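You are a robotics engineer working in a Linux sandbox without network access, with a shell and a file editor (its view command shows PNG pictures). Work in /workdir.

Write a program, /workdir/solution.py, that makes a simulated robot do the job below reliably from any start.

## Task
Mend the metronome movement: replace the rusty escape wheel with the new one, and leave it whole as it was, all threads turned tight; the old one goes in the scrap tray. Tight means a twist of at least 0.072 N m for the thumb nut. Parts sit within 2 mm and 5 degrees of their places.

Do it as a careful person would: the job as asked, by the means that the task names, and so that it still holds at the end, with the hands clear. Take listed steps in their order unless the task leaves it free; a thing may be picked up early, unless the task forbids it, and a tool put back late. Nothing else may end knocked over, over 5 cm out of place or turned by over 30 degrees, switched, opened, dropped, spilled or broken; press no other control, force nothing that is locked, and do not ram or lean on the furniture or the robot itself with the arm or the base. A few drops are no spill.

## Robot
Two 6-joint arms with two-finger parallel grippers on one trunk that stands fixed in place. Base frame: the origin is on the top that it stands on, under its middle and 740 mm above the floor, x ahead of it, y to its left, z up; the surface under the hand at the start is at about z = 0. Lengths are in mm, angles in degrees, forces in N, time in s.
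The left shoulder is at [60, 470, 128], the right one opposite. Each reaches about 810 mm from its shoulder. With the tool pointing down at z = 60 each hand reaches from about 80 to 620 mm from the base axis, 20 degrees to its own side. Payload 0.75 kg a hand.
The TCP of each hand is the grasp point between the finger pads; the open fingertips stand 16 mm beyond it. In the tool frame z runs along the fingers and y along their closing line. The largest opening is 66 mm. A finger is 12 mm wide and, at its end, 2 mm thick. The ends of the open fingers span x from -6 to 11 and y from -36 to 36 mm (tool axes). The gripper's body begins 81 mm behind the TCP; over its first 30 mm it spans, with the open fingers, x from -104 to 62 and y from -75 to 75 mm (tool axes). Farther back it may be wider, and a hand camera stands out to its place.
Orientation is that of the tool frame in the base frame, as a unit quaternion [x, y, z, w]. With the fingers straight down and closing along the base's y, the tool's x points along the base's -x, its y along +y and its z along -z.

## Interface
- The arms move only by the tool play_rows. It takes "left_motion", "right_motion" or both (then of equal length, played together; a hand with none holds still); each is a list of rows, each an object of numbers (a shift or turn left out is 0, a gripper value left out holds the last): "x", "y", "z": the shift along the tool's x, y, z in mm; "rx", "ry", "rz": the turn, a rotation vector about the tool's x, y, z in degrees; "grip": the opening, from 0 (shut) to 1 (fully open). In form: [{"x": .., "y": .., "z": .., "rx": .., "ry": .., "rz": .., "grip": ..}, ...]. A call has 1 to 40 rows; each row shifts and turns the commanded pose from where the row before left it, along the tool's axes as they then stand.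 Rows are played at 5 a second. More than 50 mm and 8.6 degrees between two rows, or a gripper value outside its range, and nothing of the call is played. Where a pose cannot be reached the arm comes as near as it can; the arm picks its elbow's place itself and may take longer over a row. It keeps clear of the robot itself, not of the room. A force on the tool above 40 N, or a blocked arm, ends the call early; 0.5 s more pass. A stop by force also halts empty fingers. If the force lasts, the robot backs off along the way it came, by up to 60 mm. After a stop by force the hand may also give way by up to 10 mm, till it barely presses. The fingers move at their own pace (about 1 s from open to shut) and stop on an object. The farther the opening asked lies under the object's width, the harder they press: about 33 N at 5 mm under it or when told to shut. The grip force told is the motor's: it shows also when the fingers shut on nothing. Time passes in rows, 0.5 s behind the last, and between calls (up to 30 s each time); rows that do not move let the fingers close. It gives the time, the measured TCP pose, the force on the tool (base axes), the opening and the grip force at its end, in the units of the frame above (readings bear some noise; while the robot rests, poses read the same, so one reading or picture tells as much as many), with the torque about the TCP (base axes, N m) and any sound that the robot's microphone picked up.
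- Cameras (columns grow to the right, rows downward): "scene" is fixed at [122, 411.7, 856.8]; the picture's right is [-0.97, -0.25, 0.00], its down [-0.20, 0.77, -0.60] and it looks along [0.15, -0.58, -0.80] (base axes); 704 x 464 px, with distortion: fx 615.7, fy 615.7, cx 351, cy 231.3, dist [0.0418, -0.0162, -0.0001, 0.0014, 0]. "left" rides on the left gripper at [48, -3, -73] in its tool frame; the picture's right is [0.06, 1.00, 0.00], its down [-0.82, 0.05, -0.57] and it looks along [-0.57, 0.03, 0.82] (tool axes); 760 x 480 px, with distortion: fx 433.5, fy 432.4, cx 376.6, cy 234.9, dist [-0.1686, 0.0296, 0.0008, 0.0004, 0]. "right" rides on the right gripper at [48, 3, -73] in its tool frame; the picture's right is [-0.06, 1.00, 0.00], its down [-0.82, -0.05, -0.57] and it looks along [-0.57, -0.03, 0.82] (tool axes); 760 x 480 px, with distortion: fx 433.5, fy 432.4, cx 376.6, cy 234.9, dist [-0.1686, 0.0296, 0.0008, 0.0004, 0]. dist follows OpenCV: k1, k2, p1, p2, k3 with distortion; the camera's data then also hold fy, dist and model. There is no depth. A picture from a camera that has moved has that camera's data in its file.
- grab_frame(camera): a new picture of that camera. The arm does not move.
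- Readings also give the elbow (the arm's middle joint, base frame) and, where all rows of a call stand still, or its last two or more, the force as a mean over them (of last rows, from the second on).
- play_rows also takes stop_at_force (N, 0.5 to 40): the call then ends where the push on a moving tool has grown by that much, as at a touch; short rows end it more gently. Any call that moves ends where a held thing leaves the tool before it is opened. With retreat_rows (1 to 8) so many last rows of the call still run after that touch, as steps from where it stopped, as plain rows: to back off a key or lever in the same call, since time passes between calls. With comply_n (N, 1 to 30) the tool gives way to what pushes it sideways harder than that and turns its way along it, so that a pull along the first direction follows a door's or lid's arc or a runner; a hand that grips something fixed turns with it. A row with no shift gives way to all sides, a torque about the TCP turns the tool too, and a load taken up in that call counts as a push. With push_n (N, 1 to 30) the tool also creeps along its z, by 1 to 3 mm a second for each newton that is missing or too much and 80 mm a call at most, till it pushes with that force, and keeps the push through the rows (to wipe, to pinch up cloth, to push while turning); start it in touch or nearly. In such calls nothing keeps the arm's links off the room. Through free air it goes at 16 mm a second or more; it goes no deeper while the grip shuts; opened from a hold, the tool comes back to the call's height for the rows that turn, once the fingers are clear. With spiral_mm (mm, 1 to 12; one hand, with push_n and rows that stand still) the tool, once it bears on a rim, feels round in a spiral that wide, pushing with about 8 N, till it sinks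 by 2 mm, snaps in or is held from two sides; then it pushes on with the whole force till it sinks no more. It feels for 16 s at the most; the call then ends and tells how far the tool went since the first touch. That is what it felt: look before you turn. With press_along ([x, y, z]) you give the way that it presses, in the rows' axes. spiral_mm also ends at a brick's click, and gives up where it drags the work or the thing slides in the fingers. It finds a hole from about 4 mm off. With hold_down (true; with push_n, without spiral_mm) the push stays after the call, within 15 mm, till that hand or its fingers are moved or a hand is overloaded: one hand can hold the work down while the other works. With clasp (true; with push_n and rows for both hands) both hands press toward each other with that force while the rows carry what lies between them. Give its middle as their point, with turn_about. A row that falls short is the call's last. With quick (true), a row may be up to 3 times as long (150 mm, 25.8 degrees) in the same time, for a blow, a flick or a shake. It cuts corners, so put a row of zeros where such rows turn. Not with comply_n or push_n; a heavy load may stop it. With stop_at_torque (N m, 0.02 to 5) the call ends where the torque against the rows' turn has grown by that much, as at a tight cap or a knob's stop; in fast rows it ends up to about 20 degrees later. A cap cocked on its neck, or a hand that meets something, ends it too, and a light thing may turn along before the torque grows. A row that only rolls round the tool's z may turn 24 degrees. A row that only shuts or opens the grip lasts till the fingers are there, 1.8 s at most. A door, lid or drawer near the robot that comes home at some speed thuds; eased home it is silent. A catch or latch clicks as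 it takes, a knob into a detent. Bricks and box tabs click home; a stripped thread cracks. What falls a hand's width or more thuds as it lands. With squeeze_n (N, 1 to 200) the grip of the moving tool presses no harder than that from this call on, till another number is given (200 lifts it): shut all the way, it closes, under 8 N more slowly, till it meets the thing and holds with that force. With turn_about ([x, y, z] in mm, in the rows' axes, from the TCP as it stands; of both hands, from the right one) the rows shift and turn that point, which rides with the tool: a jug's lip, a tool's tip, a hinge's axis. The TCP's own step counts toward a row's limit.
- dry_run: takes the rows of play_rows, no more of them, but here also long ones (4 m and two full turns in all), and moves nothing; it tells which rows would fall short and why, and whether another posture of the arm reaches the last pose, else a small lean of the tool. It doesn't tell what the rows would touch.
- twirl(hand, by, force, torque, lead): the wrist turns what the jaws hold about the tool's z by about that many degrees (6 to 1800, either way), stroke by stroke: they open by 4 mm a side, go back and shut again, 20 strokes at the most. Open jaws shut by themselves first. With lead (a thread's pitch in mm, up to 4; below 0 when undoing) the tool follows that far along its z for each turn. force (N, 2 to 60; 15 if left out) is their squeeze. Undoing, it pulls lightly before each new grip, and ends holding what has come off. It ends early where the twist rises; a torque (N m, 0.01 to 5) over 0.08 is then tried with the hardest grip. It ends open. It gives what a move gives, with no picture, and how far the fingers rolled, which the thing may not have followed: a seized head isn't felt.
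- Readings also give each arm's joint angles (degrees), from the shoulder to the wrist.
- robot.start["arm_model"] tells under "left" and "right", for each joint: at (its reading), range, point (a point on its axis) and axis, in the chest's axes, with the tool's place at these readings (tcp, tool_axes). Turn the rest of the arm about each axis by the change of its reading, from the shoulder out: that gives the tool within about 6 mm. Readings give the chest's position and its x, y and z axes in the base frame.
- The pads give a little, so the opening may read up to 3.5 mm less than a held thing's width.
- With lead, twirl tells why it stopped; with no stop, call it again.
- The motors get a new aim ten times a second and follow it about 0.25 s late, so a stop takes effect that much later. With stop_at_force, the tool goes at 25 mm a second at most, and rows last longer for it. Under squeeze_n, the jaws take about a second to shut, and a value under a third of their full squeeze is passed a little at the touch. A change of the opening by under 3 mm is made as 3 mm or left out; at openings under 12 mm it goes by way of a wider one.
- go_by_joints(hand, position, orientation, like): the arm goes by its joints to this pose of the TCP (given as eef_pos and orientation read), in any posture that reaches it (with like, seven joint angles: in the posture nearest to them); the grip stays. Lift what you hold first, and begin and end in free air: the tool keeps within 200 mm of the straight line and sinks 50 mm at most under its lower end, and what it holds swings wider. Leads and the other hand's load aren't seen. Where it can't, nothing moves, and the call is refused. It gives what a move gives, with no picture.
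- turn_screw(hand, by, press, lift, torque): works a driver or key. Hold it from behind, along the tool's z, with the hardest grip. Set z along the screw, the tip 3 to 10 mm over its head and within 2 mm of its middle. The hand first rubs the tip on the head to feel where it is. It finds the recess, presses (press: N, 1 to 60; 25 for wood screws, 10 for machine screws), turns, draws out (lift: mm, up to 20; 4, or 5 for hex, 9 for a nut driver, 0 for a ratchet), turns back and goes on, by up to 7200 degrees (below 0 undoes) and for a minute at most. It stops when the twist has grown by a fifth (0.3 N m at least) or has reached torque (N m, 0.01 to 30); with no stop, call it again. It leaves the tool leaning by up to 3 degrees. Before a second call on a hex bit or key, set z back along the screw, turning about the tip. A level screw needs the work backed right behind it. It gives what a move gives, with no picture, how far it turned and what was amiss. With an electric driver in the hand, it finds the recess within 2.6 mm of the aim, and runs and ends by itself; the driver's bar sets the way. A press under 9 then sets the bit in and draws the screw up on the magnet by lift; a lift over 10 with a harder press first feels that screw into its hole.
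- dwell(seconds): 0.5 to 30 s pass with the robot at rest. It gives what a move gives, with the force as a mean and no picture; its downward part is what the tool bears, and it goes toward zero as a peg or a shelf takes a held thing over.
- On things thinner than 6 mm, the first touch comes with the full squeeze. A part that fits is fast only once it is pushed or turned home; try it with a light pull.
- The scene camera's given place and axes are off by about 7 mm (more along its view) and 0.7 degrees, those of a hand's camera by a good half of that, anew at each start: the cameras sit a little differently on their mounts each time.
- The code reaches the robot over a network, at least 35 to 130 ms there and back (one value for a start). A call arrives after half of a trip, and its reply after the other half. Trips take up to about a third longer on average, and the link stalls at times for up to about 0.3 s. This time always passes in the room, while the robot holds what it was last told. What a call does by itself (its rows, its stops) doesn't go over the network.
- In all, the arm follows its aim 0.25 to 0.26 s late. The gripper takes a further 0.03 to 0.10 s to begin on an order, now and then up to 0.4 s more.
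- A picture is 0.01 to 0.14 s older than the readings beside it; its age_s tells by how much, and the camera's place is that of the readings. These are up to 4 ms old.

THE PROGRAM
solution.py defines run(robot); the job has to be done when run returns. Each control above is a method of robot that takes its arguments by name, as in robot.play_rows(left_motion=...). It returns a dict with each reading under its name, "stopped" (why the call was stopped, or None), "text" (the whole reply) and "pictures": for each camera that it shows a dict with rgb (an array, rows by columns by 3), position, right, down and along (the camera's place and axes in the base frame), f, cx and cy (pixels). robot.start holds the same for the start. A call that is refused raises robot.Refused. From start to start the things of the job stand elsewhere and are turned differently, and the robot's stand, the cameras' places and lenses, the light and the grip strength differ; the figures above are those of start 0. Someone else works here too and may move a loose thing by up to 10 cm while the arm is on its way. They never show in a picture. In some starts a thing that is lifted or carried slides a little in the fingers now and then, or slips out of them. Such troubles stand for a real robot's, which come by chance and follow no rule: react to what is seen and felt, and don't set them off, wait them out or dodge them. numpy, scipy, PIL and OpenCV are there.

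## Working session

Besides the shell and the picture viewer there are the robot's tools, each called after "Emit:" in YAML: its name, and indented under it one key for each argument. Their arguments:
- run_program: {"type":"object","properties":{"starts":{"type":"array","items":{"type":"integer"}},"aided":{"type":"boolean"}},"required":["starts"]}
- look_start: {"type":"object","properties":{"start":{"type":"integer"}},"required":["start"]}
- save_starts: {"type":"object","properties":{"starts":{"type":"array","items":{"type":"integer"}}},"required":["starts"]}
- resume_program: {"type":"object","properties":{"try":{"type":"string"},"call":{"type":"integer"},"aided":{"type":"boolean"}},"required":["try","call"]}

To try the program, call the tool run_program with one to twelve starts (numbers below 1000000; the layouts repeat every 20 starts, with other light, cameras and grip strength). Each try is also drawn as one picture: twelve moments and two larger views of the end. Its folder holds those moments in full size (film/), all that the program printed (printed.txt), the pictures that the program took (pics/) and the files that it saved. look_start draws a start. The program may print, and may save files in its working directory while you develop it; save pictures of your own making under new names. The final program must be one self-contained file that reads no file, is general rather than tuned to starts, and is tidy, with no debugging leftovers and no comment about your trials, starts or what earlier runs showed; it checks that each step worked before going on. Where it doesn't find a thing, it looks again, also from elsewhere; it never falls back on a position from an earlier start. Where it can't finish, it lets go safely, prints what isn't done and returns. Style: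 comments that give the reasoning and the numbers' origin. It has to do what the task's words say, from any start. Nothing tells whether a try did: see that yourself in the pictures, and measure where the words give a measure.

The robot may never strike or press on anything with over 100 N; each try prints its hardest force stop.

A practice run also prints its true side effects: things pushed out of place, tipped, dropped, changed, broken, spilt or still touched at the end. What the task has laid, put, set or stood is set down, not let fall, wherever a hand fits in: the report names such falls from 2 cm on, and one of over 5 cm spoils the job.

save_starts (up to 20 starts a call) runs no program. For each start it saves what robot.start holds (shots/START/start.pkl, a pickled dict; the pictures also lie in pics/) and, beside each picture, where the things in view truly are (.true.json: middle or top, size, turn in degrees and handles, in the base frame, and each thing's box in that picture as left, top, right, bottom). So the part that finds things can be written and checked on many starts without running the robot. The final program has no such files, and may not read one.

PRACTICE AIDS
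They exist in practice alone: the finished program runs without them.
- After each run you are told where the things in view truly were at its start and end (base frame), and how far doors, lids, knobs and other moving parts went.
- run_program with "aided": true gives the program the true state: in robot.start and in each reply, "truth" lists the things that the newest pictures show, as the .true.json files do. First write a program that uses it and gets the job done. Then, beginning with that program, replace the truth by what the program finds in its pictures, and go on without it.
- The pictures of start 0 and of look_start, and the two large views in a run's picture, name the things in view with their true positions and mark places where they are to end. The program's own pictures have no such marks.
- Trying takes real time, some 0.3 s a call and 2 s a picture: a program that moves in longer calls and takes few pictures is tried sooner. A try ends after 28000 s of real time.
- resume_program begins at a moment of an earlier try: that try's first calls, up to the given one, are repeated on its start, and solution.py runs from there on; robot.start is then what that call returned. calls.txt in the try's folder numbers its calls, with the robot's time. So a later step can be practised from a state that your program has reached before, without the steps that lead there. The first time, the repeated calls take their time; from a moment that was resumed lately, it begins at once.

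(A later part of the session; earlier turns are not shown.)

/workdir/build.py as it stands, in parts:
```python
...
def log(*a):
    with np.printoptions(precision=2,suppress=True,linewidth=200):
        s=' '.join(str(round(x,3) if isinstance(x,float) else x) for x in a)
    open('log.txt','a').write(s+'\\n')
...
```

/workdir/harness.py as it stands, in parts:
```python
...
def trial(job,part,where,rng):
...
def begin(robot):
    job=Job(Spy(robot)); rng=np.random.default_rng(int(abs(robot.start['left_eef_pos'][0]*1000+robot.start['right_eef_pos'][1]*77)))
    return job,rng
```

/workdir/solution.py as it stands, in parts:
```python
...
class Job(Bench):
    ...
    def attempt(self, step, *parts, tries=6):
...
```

```bash
cd /workdir && cp solution.py good_034.py && cat > h1.py <<'E'
def run(robot):
    job,rng=begin(robot)
    mode=int(rng.integers(4)); log('MODE',mode)
    try:
        job.attempt(job.prepare)
        if mode<2:
            nut=job.nuts[int(rng.integers(3))]
            job.attempt(job.set_aside,nut)
            for where in rng.permutation(['hover','edge','over','board','over','edge']): trial(job,nut,where,rng)
            job.attempt(job.refit,nut)
        else:
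            for part in job.nuts[::-1]: job.attempt(job.set_aside,part)
            if mode==2:
                for where in rng.permutation(['over','hover','edge','over','edge','over']): trial(job,job.plate,where,rng)
                job.attempt(job.refit,job.plate)
            else:
                job.attempt(job.set_aside,job.plate)
                for where in rng.permutation(['hover','over','edge','over','over']): trial(job,job.old,where,rng)
                job.attempt(job.scrap)
        print('all recovered')
    except Trouble as t: print('gave up',t)
E
python build.py harness.py h1.py
```

```text
(no output)
```

Emit:
run_program:
  starts: [2,3,5,7,9,13,14,17,18]
  aided: true

```text
start 2: the program ran to its end; ended at 1641 s after 695 calls; force stops 0; side effects: none; picture: runs/035_start2/film.png
truly, at the start (base frame, mm): spring barrel middle [300.0, 90.0, 45.0], turned -90.0 degrees; new wheel middle [215.0, -92.0, 25.0], turned 103.0 degrees; front plate middle [300.0, 70.0, 66.0], turned -90.0 degrees; thumb nut middle [279.0, 108.0, 66.0], turned -90.0 degrees; thumb nut middle [321.0, 108.0, 66.0], turned -90.0 degrees; thumb nut middle [281.0, 31.0, 66.0], turned -90.0 degrees; rusty escape wheel middle [304.0, 51.0, 45.0], turned -90.0 degrees; scrap tray top [385.0, -43.0, 17.0], turned -179.0 degrees; metronome case middle [388.0, -192.0, 58.0], turned 0.0 degrees; movement frame middle [300.0, 70.0, 41.0], turned -90.0 degrees; metronome workboard middle [335.0, 70.0, 13.0], turned -90.0 degrees; scrap tray middle [385.0, -43.0, 23.0], turned -179.0 degrees; metronome leaflet middle [616.0, 73.0, 133.0], turned -89.0 degrees
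truly, at the end (base frame, mm): new wheel middle [215.0, -92.0, 25.0], turned 103.0 degrees; front plate middle [361.0, 271.0, 21.0], turned -90.0 degrees; thumb nut middle [222.0, 96.0, 19.0], turned -101.0 degrees; rusty escape wheel middle [387.0, -47.0, 25.0], turned -12.0 degrees; scrap tray top [385.0, -43.0, 17.0], turned -179.0 degrees; scrap tray middle [385.0, -43.0, 23.0], turned -179.0 degrees; movement frame middle [300.0, 69.0, 41.0], turned -90.0 degrees; metronome workboard middle [335.0, 70.0, 13.0], turned -90.0 degrees; metronome case middle [388.0, -192.0, 58.0], turned 0.0 degrees; metronome leaflet middle [616.0, 73.0, 133.0], turned -89.0 degrees; teal t-shirt middle [308.0, -581.0, 32.0], its own corners (two of the hem, then the upper outer ends) [[229.0, -585.0, 1.0], [301.0, -577.0, 1.0], [358.0, -679.0, 1.0], [253.0, -504.0, 1.0]], the middle of its top edge [392.0, -603.0, 5.0], 20% lying open
Trying again: SLIP edge.
Trying again: SLIP over.
Trying again: SLIP over.
Trying again: the rusty wheel is not to be found.
Trying again: a place is out of reach.
Trying again: SLIP over.
all recovered

start 3: the program ran to its end; ended at 1456 s after 669 calls; force stops 0; side effects: none; picture: runs/035_start3/film.png
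truly, at the start (base frame, mm): spring barrel middle [300.0, 40.0, 45.0], turned -90.0 degrees; centre wheel middle [294.0, 17.0, 45.0], turned -90.0 degrees; new wheel middle [237.0, -83.0, 25.0], turned -103.0 degrees; front plate middle [300.0, 20.0, 66.0], turned -90.0 degrees; thumb nut middle [279.0, 58.0, 66.0], turned -90.0 degrees; thumb nut middle [321.0, 58.0, 66.0], turned -90.0 degrees; thumb nut middle [281.0, -19.0, 66.0], turned -90.0 degrees; rusty escape wheel middle [304.0, 1.0, 45.0], turned -90.0 degrees; scrap tray top [380.0, -115.0, 17.0], turned -90.0 degrees; metronome case middle [388.0, -242.0, 58.0], turned 0.0 degrees; scrap tray middle [380.0, -115.0, 23.0], turned -90.0 degrees; movement frame middle [300.0, 20.0, 41.0], turned -90.0 degrees; metronome workboard middle [335.0, 20.0, 13.0], turned -90.0 degrees; metronome leaflet middle [611.0, -73.0, 133.0], turned -91.0 degrees
truly, at the end (base frame, mm): spring barrel middle [300.0, 39.0, 45.0], turned -90.0 degrees; centre wheel middle [294.0, 16.0, 45.0], turned -90.0 degrees; new wheel middle [237.0, -83.0, 25.0], turned -103.0 degrees; front plate middle [357.0, 33.0, 33.0], turned -90.0 degrees; thumb nut middle [281.0, 118.0, 19.0], turned -44.0 degrees; thumb nut middle [202.0, 47.0, 20.0], turned -85.0 degrees; thumb nut middle [228.0, 95.0, 19.0], turned -50.0 degrees; rusty escape wheel middle [304.0, 1.0, 45.0], turned -94.0 degrees; scrap tray top [380.0, -115.0, 17.0], turned -90.0 degrees; movement frame middle [300.0, 19.0, 41.0], turned -90.0 degrees; metronome workboard middle [335.0, 20.0, 13.0], turned -90.0 degrees; scrap tray middle [380.0, -115.0, 23.0], turned -90.0 degrees; metronome case middle [388.0, -242.0, 58.0], turned 0.0 degrees; metronome leaflet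 middle [611.0, -73.0, 133.0], turned -91.0 degrees; teal t-shirt middle [308.0, -631.0, 32.0], its own corners (two of the hem, then the upper outer ends) [[229.0, -635.0, 1.0], [301.0, -627.0, 1.0], [358.0, -729.0, 1.0], [253.0, -554.0, 1.0]], the middle of its top edge [392.0, -653.0, 5.0], 20% lying open
Trying again: SLIP edge.
Trying again: SLIP over.
Trying again: something is in the hand's way.
Trying again: the front plate is not on its pin.
Trying again: the front plate is not on its pin.
Trying again: SLIP hover.
Trying again: SLIP over.
Trying again: SLIP over.
Trying again: the front plate is not on its pin.
Trying again: the front plate is not on its pin.
Trying again: the front plate is not on its pin.
gave up SLIP edge

start 5: the program ran to its end; ended at 1033 s after 476 calls; force stops 0; side effects: none; picture: runs/035_start5/film.png
truly, at the start (base frame, mm): spring barrel middle [300.0, 90.0, 45.0], turned -90.0 degrees; centre wheel middle [294.0, 67.0, 45.0], turned -90.0 degrees; new wheel middle [187.0, -89.0, 25.0], turned -33.0 degrees; front plate middle [300.0, 70.0, 66.0], turned -90.0 degrees; thumb nut middle [279.0, 108.0, 66.0], turned -90.0 degrees; thumb nut middle [321.0, 108.0, 66.0], turned -90.0 degrees; thumb nut middle [281.0, 31.0, 66.0], turned -90.0 degrees; rusty escape wheel middle [304.0, 51.0, 45.0], turned -90.0 degrees; scrap tray top [380.0, -65.0, 17.0], turned -90.0 degrees; metronome case middle [388.0, -192.0, 58.0], turned 0.0 degrees; scrap tray middle [380.0, -65.0, 23.0], turned -90.0 degrees; movement frame middle [300.0, 70.0, 41.0], turned -90.0 degrees; metronome workboard middle [335.0, 70.0, 13.0], turned -90.0 degrees; metronome leaflet middle [608.0, 103.0, 133.0], turned -92.0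 degrees
truly, at the end (base frame, mm): spring barrel middle [299.0, 91.0, 45.0], turned -90.0 degrees; centre wheel middle [293.0, 67.0, 45.0], turned -90.0 degrees; new wheel middle [187.0, -89.0, 25.0], turned -33.0 degrees; front plate middle [299.0, 70.0, 66.0], turned -90.0 degrees; thumb nut middle [278.0, 109.0, 66.0], turned 178.0 degrees; thumb nut middle [320.0, 109.0, 66.0], turned -90.0 degrees; thumb nut middle [280.0, 32.0, 66.0], turned -90.0 degrees; rusty escape wheel middle [303.0, 52.0, 45.0], turned -90.0 degrees; scrap tray top [380.0, -65.0, 17.0], turned -90.0 degrees; movement frame middle [299.0, 71.0, 41.0], turned -90.0 degrees; metronome workboard middle [335.0, 70.0, 13.0], turned -90.0 degrees; scrap tray middle [380.0, -65.0, 23.0], turned -90.0 degrees; metronome case middle [388.0, -192.0, 58.0], turned 0.0 degrees; metronome leaflet middle [608.0, 103.0, 133.0], turned -92.0 degrees; teal t-shirt middle [308.0, -581.0, 32.0], its own corners (two of the hem, then the upper outer ends) [[229.0, -585.0, 1.0], [301.0, -577.0, 1.0], [358.0, -679.0, 1.0], [253.0, -504.0, 1.0]], the middle of its top edge [392.0, -603.0, 5.0], 20% lying open
Trying again: SLIP over.
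Trying again: SLIP board.
Trying again: SLIP over.
Trying again: SLIP hover.
Trying again: thumb nut 2 is not where it was.
Trying again: SLIP edge.
Trying again: SLIP edge.
all recovered

start 7: the program ran to its end; ended at 1156 s after 471 calls; force stops 0; side effects: clock board is still touched; clock leaflet is still touched; picture: runs/035_start7/film.png
truly, at the start (base frame, mm): spring barrel middle [300.0, 90.0, 45.0], turned -90.0 degrees; centre wheel middle [294.0, 67.0, 45.0], turned -90.0 degrees; new wheel middle [201.0, -51.0, 25.0], turned 117.0 degrees; front plate middle [300.0, 70.0, 66.0], turned -90.0 degrees; thumb nut middle [279.0, 108.0, 66.0], turned -90.0 degrees; thumb nut middle [321.0, 108.0, 66.0], turned -90.0 degrees; thumb nut middle [281.0, 31.0, 66.0], turned -90.0 degrees; rusty escape wheel middle [304.0, 51.0, 45.0], turned -90.0 degrees; scrap tray top [380.0, -65.0, 17.0], turned -90.0 degrees; scrap tray middle [380.0, -65.0, 23.0], turned -90.0 degrees; metronome case middle [387.0, -192.0, 58.0], turned 0.0 degrees; movement frame middle [300.0, 70.0, 41.0], turned -90.0 degrees; metronome workboard middle [335.0, 70.0, 13.0], turned -90.0 degrees; metronome leaflet middle [605.0, 94.0, 133.0], turned -90.0 degrees
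truly, at the end (base frame, mm): spring barrel middle [301.0, 89.0, 45.0], turned -90.0 degrees; centre wheel middle [295.0, 65.0, 45.0], turned -90.0 degrees; new wheel middle [201.0, -51.0, 25.0], turned 117.0 degrees; front plate middle [301.0, 68.0, 66.0], turned -90.0 degrees; thumb nut middle [280.0, 107.0, 66.0], turned -90.0 degrees; thumb nut middle [423.0, 126.0, 20.0], turned 73.0 degrees; thumb nut middle [282.0, 30.0, 66.0], turned -90.0 degrees; scrap tray top [380.0, -65.0, 17.0], turned -90.0 degrees; metronome workboard middle [335.0, 70.0, 13.0], turned -90.0 degrees; movement frame middle [301.0, 69.0, 41.0], turned -90.0 degrees; scrap tray middle [380.0, -65.0, 23.0], turned -90.0 degrees; metronome leaflet middle [647.0, 88.0, 133.0], turned -91.0 degrees; metronome case middle [404.0, -201.0, 58.0], turned -2.0 degrees; teal t-shirt middle [308.0, -581.0, 32.0], its own corners (two of the hem, then the upper outer ends) [[229.0, -585.0, 1.0], [301.0, -577.0, 1.0], [357.0, -679.0, 1.0], [253.0, -504.0, 1.0]], the middle of its top edge [392.0, -603.0, 5.0], 20% lying open
Trying again: SLIP hover.
Trying again: SLIP board.
Trying again: SLIP over.
Trying again: SLIP edge.
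Trying again: a move fell short.
Trying again: something is in the hand's way.
gave up something is in the hand's way

start 9: the program ran to its end; ended at 1008 s after 472 calls; force stops 0; side effects: none; picture: runs/035_start9/film.png
truly, at the start (base frame, mm): spring barrel middle [300.0, 140.0, 45.0], turned -90.0 degrees; centre wheel middle [294.0, 117.0, 45.0], turned -90.0 degrees; new wheel middle [279.0, 31.0, 25.0], turned 66.0 degrees; front plate middle [300.0, 120.0, 66.0], turned -90.0 degrees; thumb nut middle [279.0, 158.0, 66.0], turned -90.0 degrees; thumb nut middle [321.0, 158.0, 66.0], turned -90.0 degrees; thumb nut middle [281.0, 81.0, 66.0], turned -90.0 degrees; rusty escape wheel middle [304.0, 101.0, 45.0], turned -90.0 degrees; scrap tray top [364.0, -12.0, 17.0], turned 12.0 degrees; metronome case middle [387.0, -142.0, 58.0], turned 0.0 degrees; scrap tray middle [364.0, -12.0, 23.0], turned 12.0 degrees; movement frame middle [300.0, 120.0, 41.0], turned -90.0 degrees; metronome workboard middle [335.0, 120.0, 13.0], turned -90.0 degrees; metronome leaflet middle [612.0, 48.0, 133.0], turned -89.0 degrees
truly, at the end (base frame, mm): spring barrel middle [300.0, 140.0, 45.0], turned -90.0 degrees; centre wheel middle [294.0, 116.0, 45.0], turned -90.0 degrees; new wheel middle [279.0, 31.0, 25.0], turned 66.0 degrees; front plate middle [361.0, 324.0, 21.0], turned -89.0 degrees; thumb nut middle [287.0, 216.0, 19.0], turned -42.0 degrees; thumb nut middle [222.0, 145.0, 19.0], turned -88.0 degrees; thumb nut middle [222.0, 192.0, 19.0], turned -45.0 degrees; rusty escape wheel middle [357.0, -12.0, 25.0], turned -166.0 degrees; scrap tray top [364.0, -12.0, 17.0], turned 12.0 degrees; scrap tray middle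 [364.0, -12.0, 23.0], turned 12.0 degrees; movement frame middle [300.0, 120.0, 41.0], turned -90.0 degrees; metronome workboard middle [335.0, 120.0, 13.0], turned -90.0 degrees; metronome case middle [388.0, -142.0, 58.0], turned 0.0 degrees; metronome leaflet middle [612.0, 48.0, 133.0], turned -89.0 degrees; teal t-shirt middle [308.0, -531.0, 32.0], its own corners (two of the hem, then the upper outer ends) [[229.0, -535.0, 1.0], [301.0, -527.0, 1.0], [357.0, -629.0, 1.0], [253.0, -454.0, 1.0]], the middle of its top edge [392.0, -553.0, 5.0], 20% lying open
Trying again: SLIP hover.
Trying again: a place is out of reach.
Trying again: a place is out of reach.
Trying again: SLIP over.
Trying again: SLIP edge.
all recovered

start 13: the program ran to its end; ended at 2446 s after 961 calls; force stops 0; side effects: none; picture: runs/035_start13/film.png
truly, at the start (base frame, mm): spring barrel middle [300.0, 90.0, 45.0], turned -90.0 degrees; centre wheel middle [294.0, 67.0, 45.0], turned -90.0 degrees; new wheel middle [249.0, -49.0, 25.0], turned 103.0 degrees; front plate middle [300.0, 70.0, 66.0], turned -90.0 degrees; thumb nut middle [279.0, 108.0, 66.0], turned -90.0 degrees; thumb nut middle [321.0, 108.0, 66.0], turned -90.0 degrees; thumb nut middle [281.0, 31.0, 66.0], turned -90.0 degrees; rusty escape wheel middle [304.0, 51.0, 45.0], turned -90.0 degrees; scrap tray top [367.0, -69.0, 17.0], turned -174.0 degrees; movement frame middle [300.0, 70.0, 41.0], turned -90.0 degrees; metronome case middle [388.0, -192.0, 58.0], turned 0.0 degrees; metronome workboard middle [335.0, 70.0, 13.0], turned -90.0 degrees; scrap tray middle [367.0, -69.0, 23.0], turned -174.0 degrees; metronome leaflet middle [612.0, 156.0, 133.0], turned -88.0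 degrees
truly, at the end (base frame, mm): spring barrel middle [300.0, 89.0, 45.0], turned -90.0 degrees; centre wheel middle [294.0, 66.0, 45.0], turned -90.0 degrees; new wheel middle [249.0, -49.0, 25.0], turned 103.0 degrees; front plate middle [362.0, 273.0, 21.0], turned -90.0 degrees; thumb nut middle [282.0, 170.0, 19.0], turned -56.0 degrees; thumb nut middle [225.0, 98.0, 19.0], turned -99.0 degrees; thumb nut middle [227.0, 143.0, 19.0], turned -57.0 degrees; rusty escape wheel middle [375.0, -82.0, 29.0], turned -72.0 degrees; scrap tray top [367.0, -69.0, 17.0], turned -174.0 degrees; scrap tray middle [367.0, -69.0, 23.0], turned -174.0 degrees; movement frame middle [300.0, 69.0, 41.0], turned -90.0 degrees; metronome workboard middle [335.0, 70.0, 13.0], turned -90.0 degrees; metronome case middle [388.0, -192.0, 58.0], turned 0.0 degrees; metronome leaflet middle [612.0, 156.0, 133.0], turned -88.0 degrees; teal t-shirt middle [308.0, -581.0, 32.0], its own corners (two of the hem, then the upper outer ends) [[229.0, -585.0, 1.0], [301.0, -577.0, 1.0], [358.0, -679.0, 1.0], [253.0, -504.0, 1.0]], the middle of its top edge [392.0, -603.0, 5.0], 20% lying open
Trying again: SLIP hover.
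Trying again: the rusty wheel is not to be found.
Trying again: SLIP edge.
Trying again: SLIP over.
Trying again: the rusty wheel is not where it was.
Trying again: SLIP over.
Trying again: a place is out of reach.
all recovered

start 14: the program ran to its end; ended at 1260 s after 573 calls; force stops 0; side effects: none; picture: runs/035_start14/film.png
truly, at the start (base frame, mm): spring barrel middle [300.0, 90.0, 45.0], turned -90.0 degrees; centre wheel middle [294.0, 67.0, 45.0], turned -90.0 degrees; new wheel middle [198.0, -80.0, 25.0], turned -76.0 degrees; front plate middle [300.0, 70.0, 66.0], turned -90.0 degrees; thumb nut middle [279.0, 108.0, 66.0], turned -90.0 degrees; thumb nut middle [321.0, 108.0, 66.0], turned -90.0 degrees; thumb nut middle [281.0, 31.0, 66.0], turned -90.0 degrees; rusty escape wheel middle [304.0, 51.0, 45.0], turned -90.0 degrees; scrap tray top [380.0, -65.0, 17.0], turned -90.0 degrees; metronome case middle [387.0, -192.0, 58.0], turned 0.0 degrees; scrap tray middle [380.0, -65.0, 23.0], turned -90.0 degrees; movement frame middle [300.0, 70.0, 41.0], turned -90.0 degrees; metronome workboard middle [335.0, 70.0, 13.0], turned -90.0 degrees; metronome leaflet middle [606.0, 72.0, 133.0], turned -89.0 degrees
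truly, at the end (base frame, mm): spring barrel middle [300.0, 90.0, 45.0], turned -90.0 degrees; centre wheel middle [294.0, 66.0, 45.0], turned -90.0 degrees; new wheel middle [198.0, -80.0, 25.0], turned -76.0 degrees; front plate middle [300.0, 69.0, 66.0], turned -90.0 degrees; thumb nut middle [279.0, 108.0, 66.0], turned -90.0 degrees; thumb nut middle [321.0, 108.0, 66.0], turned 53.0 degrees; thumb nut middle [281.0, 31.0, 66.0], turned -90.0 degrees; rusty escape wheel middle [304.0, 51.0, 45.0], turned -90.0 degrees; scrap tray top [380.0, -65.0, 17.0], turned -90.0 degrees; movement frame middle [300.0, 70.0, 41.0], turned -90.0 degrees; metronome workboard middle [335.0, 70.0, 13.0], turned -90.0 degrees; scrap tray middle [380.0, -65.0, 23.0], turned -90.0 degrees; metronome case middle [388.0, -192.0, 58.0], turned 0.0 degrees; metronome leaflet middle [613.0, 71.0, 133.0], turned -89.0 degrees; teal t-shirt middle [308.0, -581.0, 32.0], its own corners (two of the hem, then the upper outer ends) [[229.0, -585.0, 1.0], [301.0, -577.0, 1.0], [357.0, -679.0, 1.0], [253.0, -504.0, 1.0]], the middle of its top edge [392.0, -603.0, 5.0], 20% lying open
Trying again: SLIP edge.
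Trying again: SLIP over.
Trying again: SLIP edge.
Trying again: something is in the hand's way.
Trying again: SLIP hover.
Trying again: SLIP board.
Trying again: SLIP over.
all recovered

start 17: the program ran to its end; ended at 1739 s after 754 calls; force stops 1, the hardest at 45 N; side effects: none; picture: runs/035_start17/film.png
truly, at the start (base frame, mm): spring barrel middle [300.0, -10.0, 45.0], turned -90.0 degrees; centre wheel middle [294.0, -33.0, 45.0], turned -90.0 degrees; new wheel middle [243.0, -151.0, 25.0], turned -89.0 degrees; front plate middle [300.0, -30.0, 66.0], turned -90.0 degrees; thumb nut middle [279.0, 8.0, 66.0], turned -90.0 degrees; thumb nut middle [321.0, 8.0, 66.0], turned -90.0 degrees; thumb nut middle [281.0, -69.0, 66.0], turned -90.0 degrees; rusty escape wheel middle [304.0, -49.0, 45.0], turned -90.0 degrees; scrap tray top [362.0, -159.0, 17.0], turned 177.0 degrees; movement frame middle [300.0, -30.0, 41.0], turned -90.0 degrees; metronome workboard middle [335.0, -30.0, 13.0], turned -90.0 degrees; metronome case middle [388.0, -292.0, 58.0], turned 0.0 degrees; scrap tray middle [362.0, -159.0, 23.0], turned 177.0 degrees; metronome leaflet middle [612.0, -46.0, 133.0], turned -88.0 degrees
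truly, at the end (base frame, mm): spring barrel middle [300.0, -10.0, 45.0], turned -90.0 degrees; centre wheel middle [294.0, -34.0, 45.0], turned -90.0 degrees; new wheel middle [243.0, -151.0, 25.0], turned -89.0 degrees; front plate middle [300.0, -31.0, 66.0], turned -90.0 degrees; thumb nut middle [279.0, 8.0, 66.0], turned -90.0 degrees; thumb nut middle [321.0, 8.0, 66.0], turned -90.0 degrees; thumb nut middle [281.0, -69.0, 66.0], turned 20.0 degrees; rusty escape wheel middle [304.0, -49.0, 45.0], turned -90.0 degrees; scrap tray top [375.0, -152.0, 17.0], turned 178.0 degrees; movement frame middle [300.0, -30.0, 41.0], turned -90.0 degrees; metronome workboard middle [335.0, -30.0, 13.0], turned -90.0 degrees; scrap tray middle [375.0, -152.0, 23.0], turned 178.0 degrees; metronome case middle [389.0, -297.0, 58.0], turned 3.0 degrees; metronome leaflet middle [612.0, -46.0, 133.0], turned -88.0 degrees
Trying again: SLIP over.
Trying again: the fingers missed thumb nut 1.
Trying again: SLIP edge.
Trying again: SLIP edge.
Trying again: SLIP hover.
Trying again: something is in the hand's way.
Trying again: SLIP over.
Trying again: stopped in row 7 (right hand): the force on the tool passed its limit at 45 N (the readings are from after the stop); the commanded pose is now the measured one.
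Trying again: SLIP board.
all recovered

start 18: the program ran to its end; ended at 1138 s after 524 calls; force stops 1, the hardest at 40 N; side effects: clock case is still touched; picture: runs/035_start18/film.png
truly, at the start (base frame, mm): spring barrel middle [300.0, -10.0, 45.0], turned -90.0 degrees; front plate middle [300.0, -30.0, 66.0], turned -90.0 degrees; thumb nut middle [321.0, 8.0, 66.0], turned -90.0 degrees; rusty escape wheel middle [304.0, -49.0, 45.0], turned -90.0 degrees; scrap tray top [380.0, -165.0, 17.0], turned -90.0 degrees; metronome case middle [387.0, -292.0, 58.0], turned 0.0 degrees; scrap tray middle [380.0, -165.0, 23.0], turned -90.0 degrees; movement frame middle [300.0, -30.0, 41.0], turned -90.0 degrees; metronome workboard middle [335.0, -30.0, 13.0], turned -90.0 degrees; metronome leaflet middle [607.0, -74.0, 133.0], turned -90.0 degrees
truly, at the end (base frame, mm): spring barrel middle [300.0, -10.0, 45.0], turned -90.0 degrees; centre wheel middle [294.0, -33.0, 45.0], turned -90.0 degrees; front plate middle [415.0, -47.0, 21.0], turned -89.0 degrees; thumb nut middle [222.0, -91.0, 19.0], turned -113.0 degrees; thumb nut middle [232.0, -46.0, 19.0], turned -97.0 degrees; thumb nut middle [297.0, -127.0, 19.0], turned -96.0 degrees; rusty escape wheel middle [413.0, -45.0, 23.0], turned 22.0 degrees; scrap tray top [380.0, -165.0, 17.0], turned -90.0 degrees; metronome case middle [388.0, -290.0, 58.0], turned 0.0 degrees; scrap tray middle [380.0, -165.0, 23.0], turned -90.0 degrees; metronome leaflet middle [607.0, -74.0, 133.0], turned -90.0 degrees; metronome workboard middle [335.0, -30.0, 13.0], turned -90.0 degrees; movement frame middle [300.0, -30.0, 41.0], turned -90.0 degrees; white plug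 middle [295.0, 621.0, 6.0], turned 165.0 degrees; white plug middle [255.0, 621.0, 6.0], turned 121.0 degrees; green plug middle [225.0, 613.0, 7.0], turned 166.0 degrees
truly, parts that move: care kit box right side turns from 90 (shut) to 0 (open) degrees: 0 at the start, 0 to 0 on the way, 0 at the end
Trying again: stopped in row 7 (right hand): the held thing left the tool; the commanded pose is now the measured one.
Trying again: SLIP hover.
Trying again: the rusty wheel is not where it was.
Trying again: the rusty wheel is not where it was.
gave up stopped in row 3 (right hand): the force on the tool passed its limit at 40 N (the readings are from after the stop); the commanded pose is now the measured one
```

```bash
cd /workdir && ls && cat build.py && wc -l parts/*.py
```

```text
a.txt
an1.py
an2.py
an3.py
b.txt
ba0.py
base.py
build.py
calib.py
ck.py
dev.py
dr
ed.py
exp1.py
exp2.py
exp_id.py
expc.py
expd.py
fits0.pkl
fits1.pkl
good_034.py
h1.py
harness.py
id1.py
id2.py
id3.py
id4.py
id5.py
kin.py
lg
model0.py
mont.py
mounts.pkl
old
parts
pics
plt.py
runs
shots
show.py
sm
solution.py
start0
t1.py
t2.py
t3.py
t4.py
t5.py
t6.py
t7.py
v.png
v.py
v2.py
vis.py
wm.py
import glob,sys
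LOG='''

_log=[]
def log(*a):
    with np.printoptions(precision=2,suppress=True,linewidth=200):
        s=' '.join(str(round(x,3) if isinstance(x,float) else x) for x in a)
    open('log.txt','a').write(s+'\\n')
def odd(reply):
    return [l for l in reply['text'].split('\\n') if l and not l.startswith(('left_','right_','chest','t:','left joints','right joints'))] or ''
def keep(name,obj):
    import pickle
    pickle.dump(obj,open(name+'.pkl','wb'))
_n=[0]
def snap(job,pic,tag='m'):
    a=job.arm; _n[0]+=1
    keep('s%03d_%s'%(_n[0],tag),dict(png=cv2.imencode('.png',pic.rgb,[cv2.IMWRITE_PNG_COMPRESSION,1])[1],focal=pic.focal,centre=pic.centre,dist=pic.dist,eye=pic.eye,tool=a.tool,place=a.place,w=a.width,q=a.q,side=a.side,hold=getattr(job,'hold',None) if job.held else None,held=job.held.name if job.held else None)); log('snap',_n[0],tag); return pic
def checkpoint(job,tag):
    import pickle
    names={id(v):k for k,v in globals().items() if (isinstance(v,type) and v.__module__==__name__) or isinstance(v,Shape) or k in ('brass','red','rust','steel')}
    names[id(job.robot)]='robot'
    class P(pickle.Pickler):
        def persistent_id(self,o): return names.get(id(o))
    P(open('ck_'+tag+'.pkl','wb')).dump(job); log('CHECKPOINT',tag,'t',job.arm.reply['t'])
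def load(robot,f):
    import pickle
    class U(pickle.Unpickler):
        def persistent_load(self,k): return robot if k=='robot' else globals()[k]
    return U(open('/workdir/runs/'+f+'.pkl','rb')).load()
'''
src=''.join(open(f).read() for f in sorted(glob.glob('parts/[0-8]*.py')))+LOG+''.join(open(f).read() for f in sys.argv[1:])
open('solution.py','w').write(src)
compile(src,'solution.py','exec')
   88 parts/10_geometry.py
  273 parts/20_tracker.py
  107 parts/25_shapes.py
  467 parts/30_arm.py
  142 parts/40_find.py
  466 parts/50_bench.py
  346 parts/60_job.py
 1889 total
```

```bash
cd /workdir && cat dr sm harness.py h1.py; ls -d 03* runs/03* 2>/dev/null | tail -30
```

```text
#!/bin/bash
# drop-test summary: ./dr RUNDIR [from] [count]
sed -n '/^STEP dropping/,$p' runs/$1/log.txt | grep -E "^(SLIP|TROUBLE|examined|TRUTH|OUTCOME|blocked|rest|pick|spot)" | sed -E 's/thumb nut/n/; s/the new wheel/new/; s/the front plate/pl/; s/np.float64//g; s/ +/ /g; s/([0-9]\.[0-9])[0-9]*( |\]|$)/\1@\2/g' | sed -E 's/@//g; s/\.0([],)])/\1/g; s/\(\[(279|321|281), -?[0-9]+, 66\], 0, -9[01]\),? ?//g; s/^pick (n .|new|pl) ([0-9.]+) [0-9]+ .*/pick \2/; s/\[ /[/g' | tr '\n' ';' | sed -E 's/;(SLIP [a-z])/\n\1/g; s/TROUBLE SLIP //g; s/examined /ex /g; s/TRUTH //g' | tail -n +${2:-1} | head -${3:-40} | cut -c1-${4:-900}; echo
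#!/bin/bash
# short summary of a run's logs
for d in runs/$1*/; do echo "== $d"; grep -E "^(STEP|TROUBLE|blocked|hover|rest)" $d/log.txt | sed -E 's/thumb nut /n/; s/the front plate/pl/; s/the new wheel/new/; s/^STEP //; s/ t ([0-9]+)\.[0-9]/@\1/; s/ +/ /g; s/\(0, 0\) //' | tr '\n' ';' | cut -c1-${2:-1500}; echo; done

# ---- practice harness: lets go on purpose, to exercise the recoveries
_truth={'now':[]}
class Spy:
    def __init__(s,r): s.__dict__['r']=r
    def __getattr__(s,k): return getattr(s.r,k)
    def grab_frame(s,**k):
        o=s.r.grab_frame(**k); _truth['now']=o.get('truth') or []; return o
def told(name):
    key={'thu':'thumb nut','fro':'front plate','rus':'rusty','new':'new wheel','scr':'tray'}[name.replace('the ','')[:3]]
    return [(t.get('centre'),t.get('tilt'),t.get('yaw')) for t in _truth['now'] if key in t.get('name','') and 'centre' in t]
_ex=Bench.examine
def _examine(self,thing,point):
    r=_ex(self,thing,point); log('TRUTH',r,told(thing.name)); return r
Bench.examine=_examine
def slip(job):
    arm=job.arm; log('SLIP',job.held.name,'at',(inverse(arm.place)@arm.tool@job.hold)[:3,3])
    arm.send([{"grip":float((job.held.width+12)/OPENING)}]); arm.send([{"grip":0.0}])
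def trial(job,part,where,rng):
    state={'n':0}
    def dropping(part):
        if part.fitted and part is not job.old and state['n']: log('OUTCOME on its pin'); return
        job.bring(part,lambda: job.over(part),0)
        if part.fitted:
            if state['n']: log('OUTCOME on its pin'); return
            if part in job.nuts: job.unscrew(part)
            job.draw(part)
        if state['n']==0:
            state['n']=1; arm=job.arm
            home=carry(arm.place,part.home)
            if where in('board','tilted','lost'):
                a=rng.uniform(60,200); p=carry(arm.place,(0,0,0))+rotation((0,0,a))@(rng.uniform(85,115),0,0); p[0]=max(p[0],225); p[2]=KNOB_TOP+7
            elif where=='hover': p=home+np.r_[rng.normal(0,1.5,2),0]; p[2]=part.tip+rng.uniform(3,12)
            elif where=='edge': p=carry(arm.place,(rng.choice([-1,1])*rng.uniform(26,46),rng.uniform(-20,20),0)); p[2]=KNOB_TOP+7
            else: p=home+np.r_[rng.normal(0,15,2),0]; p[2]=KNOB_TOP+7
            yaw=job.yaw_over(part)
            goal=job.standing(hand(p,yaw),p) if part.round else pose(arm.place[:3,:3],p)@inverse(job.hold)
            if where in('tilted','lost'): goal=shift(z=8)@arm.leaned(goal,p,rng.uniform(20,35) if part.round else 12,rng.uniform(-15,15))
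            job.travel(arm.within_reach(goal))
            slip(job)
            if where=='lost': job.hold=inverse(arm.tool)@shift(70,60)@arm.tool@job.hold
            raise Trouble('SLIP '+where)
        log('OUTCOME held',told(part.name))
    job.attempt(dropping,part,tries=4)
def begin(robot):
    job=Job(Spy(robot)); rng=np.random.default_rng(int(abs(robot.start['left_eef_pos'][0]*1000+robot.start['right_eef_pos'][1]*77)))
    return job,rng
def run(robot):
    job,rng=begin(robot)
    mode=int(rng.integers(4)); log('MODE',mode)
    try:
        job.attempt(job.prepare)
        if mode<2:
            nut=job.nuts[int(rng.integers(3))]
            job.attempt(job.set_aside,nut)
            for where in rng.permutation(['hover','edge','over','board','over','edge']): trial(job,nut,where,rng)
            job.attempt(job.refit,nut)
        else:
            for part in job.nuts[::-1]: job.attempt(job.set_aside,part)
            if mode==2:
                for where in rng.permutation(['over','hover','edge','over','edge','over']): trial(job,job.plate,where,rng)
                job.attempt(job.refit,job.plate)
            else:
                job.attempt(job.set_aside,job.plate)
                for where in rng.permutation(['hover','over','edge','over','over']): trial(job,job.old,where,rng)
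                job.attempt(job.scrap)
        print('all recovered')
    except Trouble as t: print('gave up',t)
runs/032_start18
runs/032_start2
runs/032_start5
runs/033_start22
runs/033_start25
runs/033_start33
runs/033_start35
runs/033_start39
runs/033_start41
runs/034_start23
runs/034_start27
runs/034_start28
runs/034_start32
runs/034_start34
runs/034_start36
runs/034_start38
runs/034_start40
runs/034_start46
runs/034_start49
runs/034_start51
runs/034_start57
runs/035_start13
runs/035_start14
runs/035_start17
runs/035_start18
runs/035_start2
runs/035_start3
runs/035_start5
runs/035_start7
runs/035_start9
```

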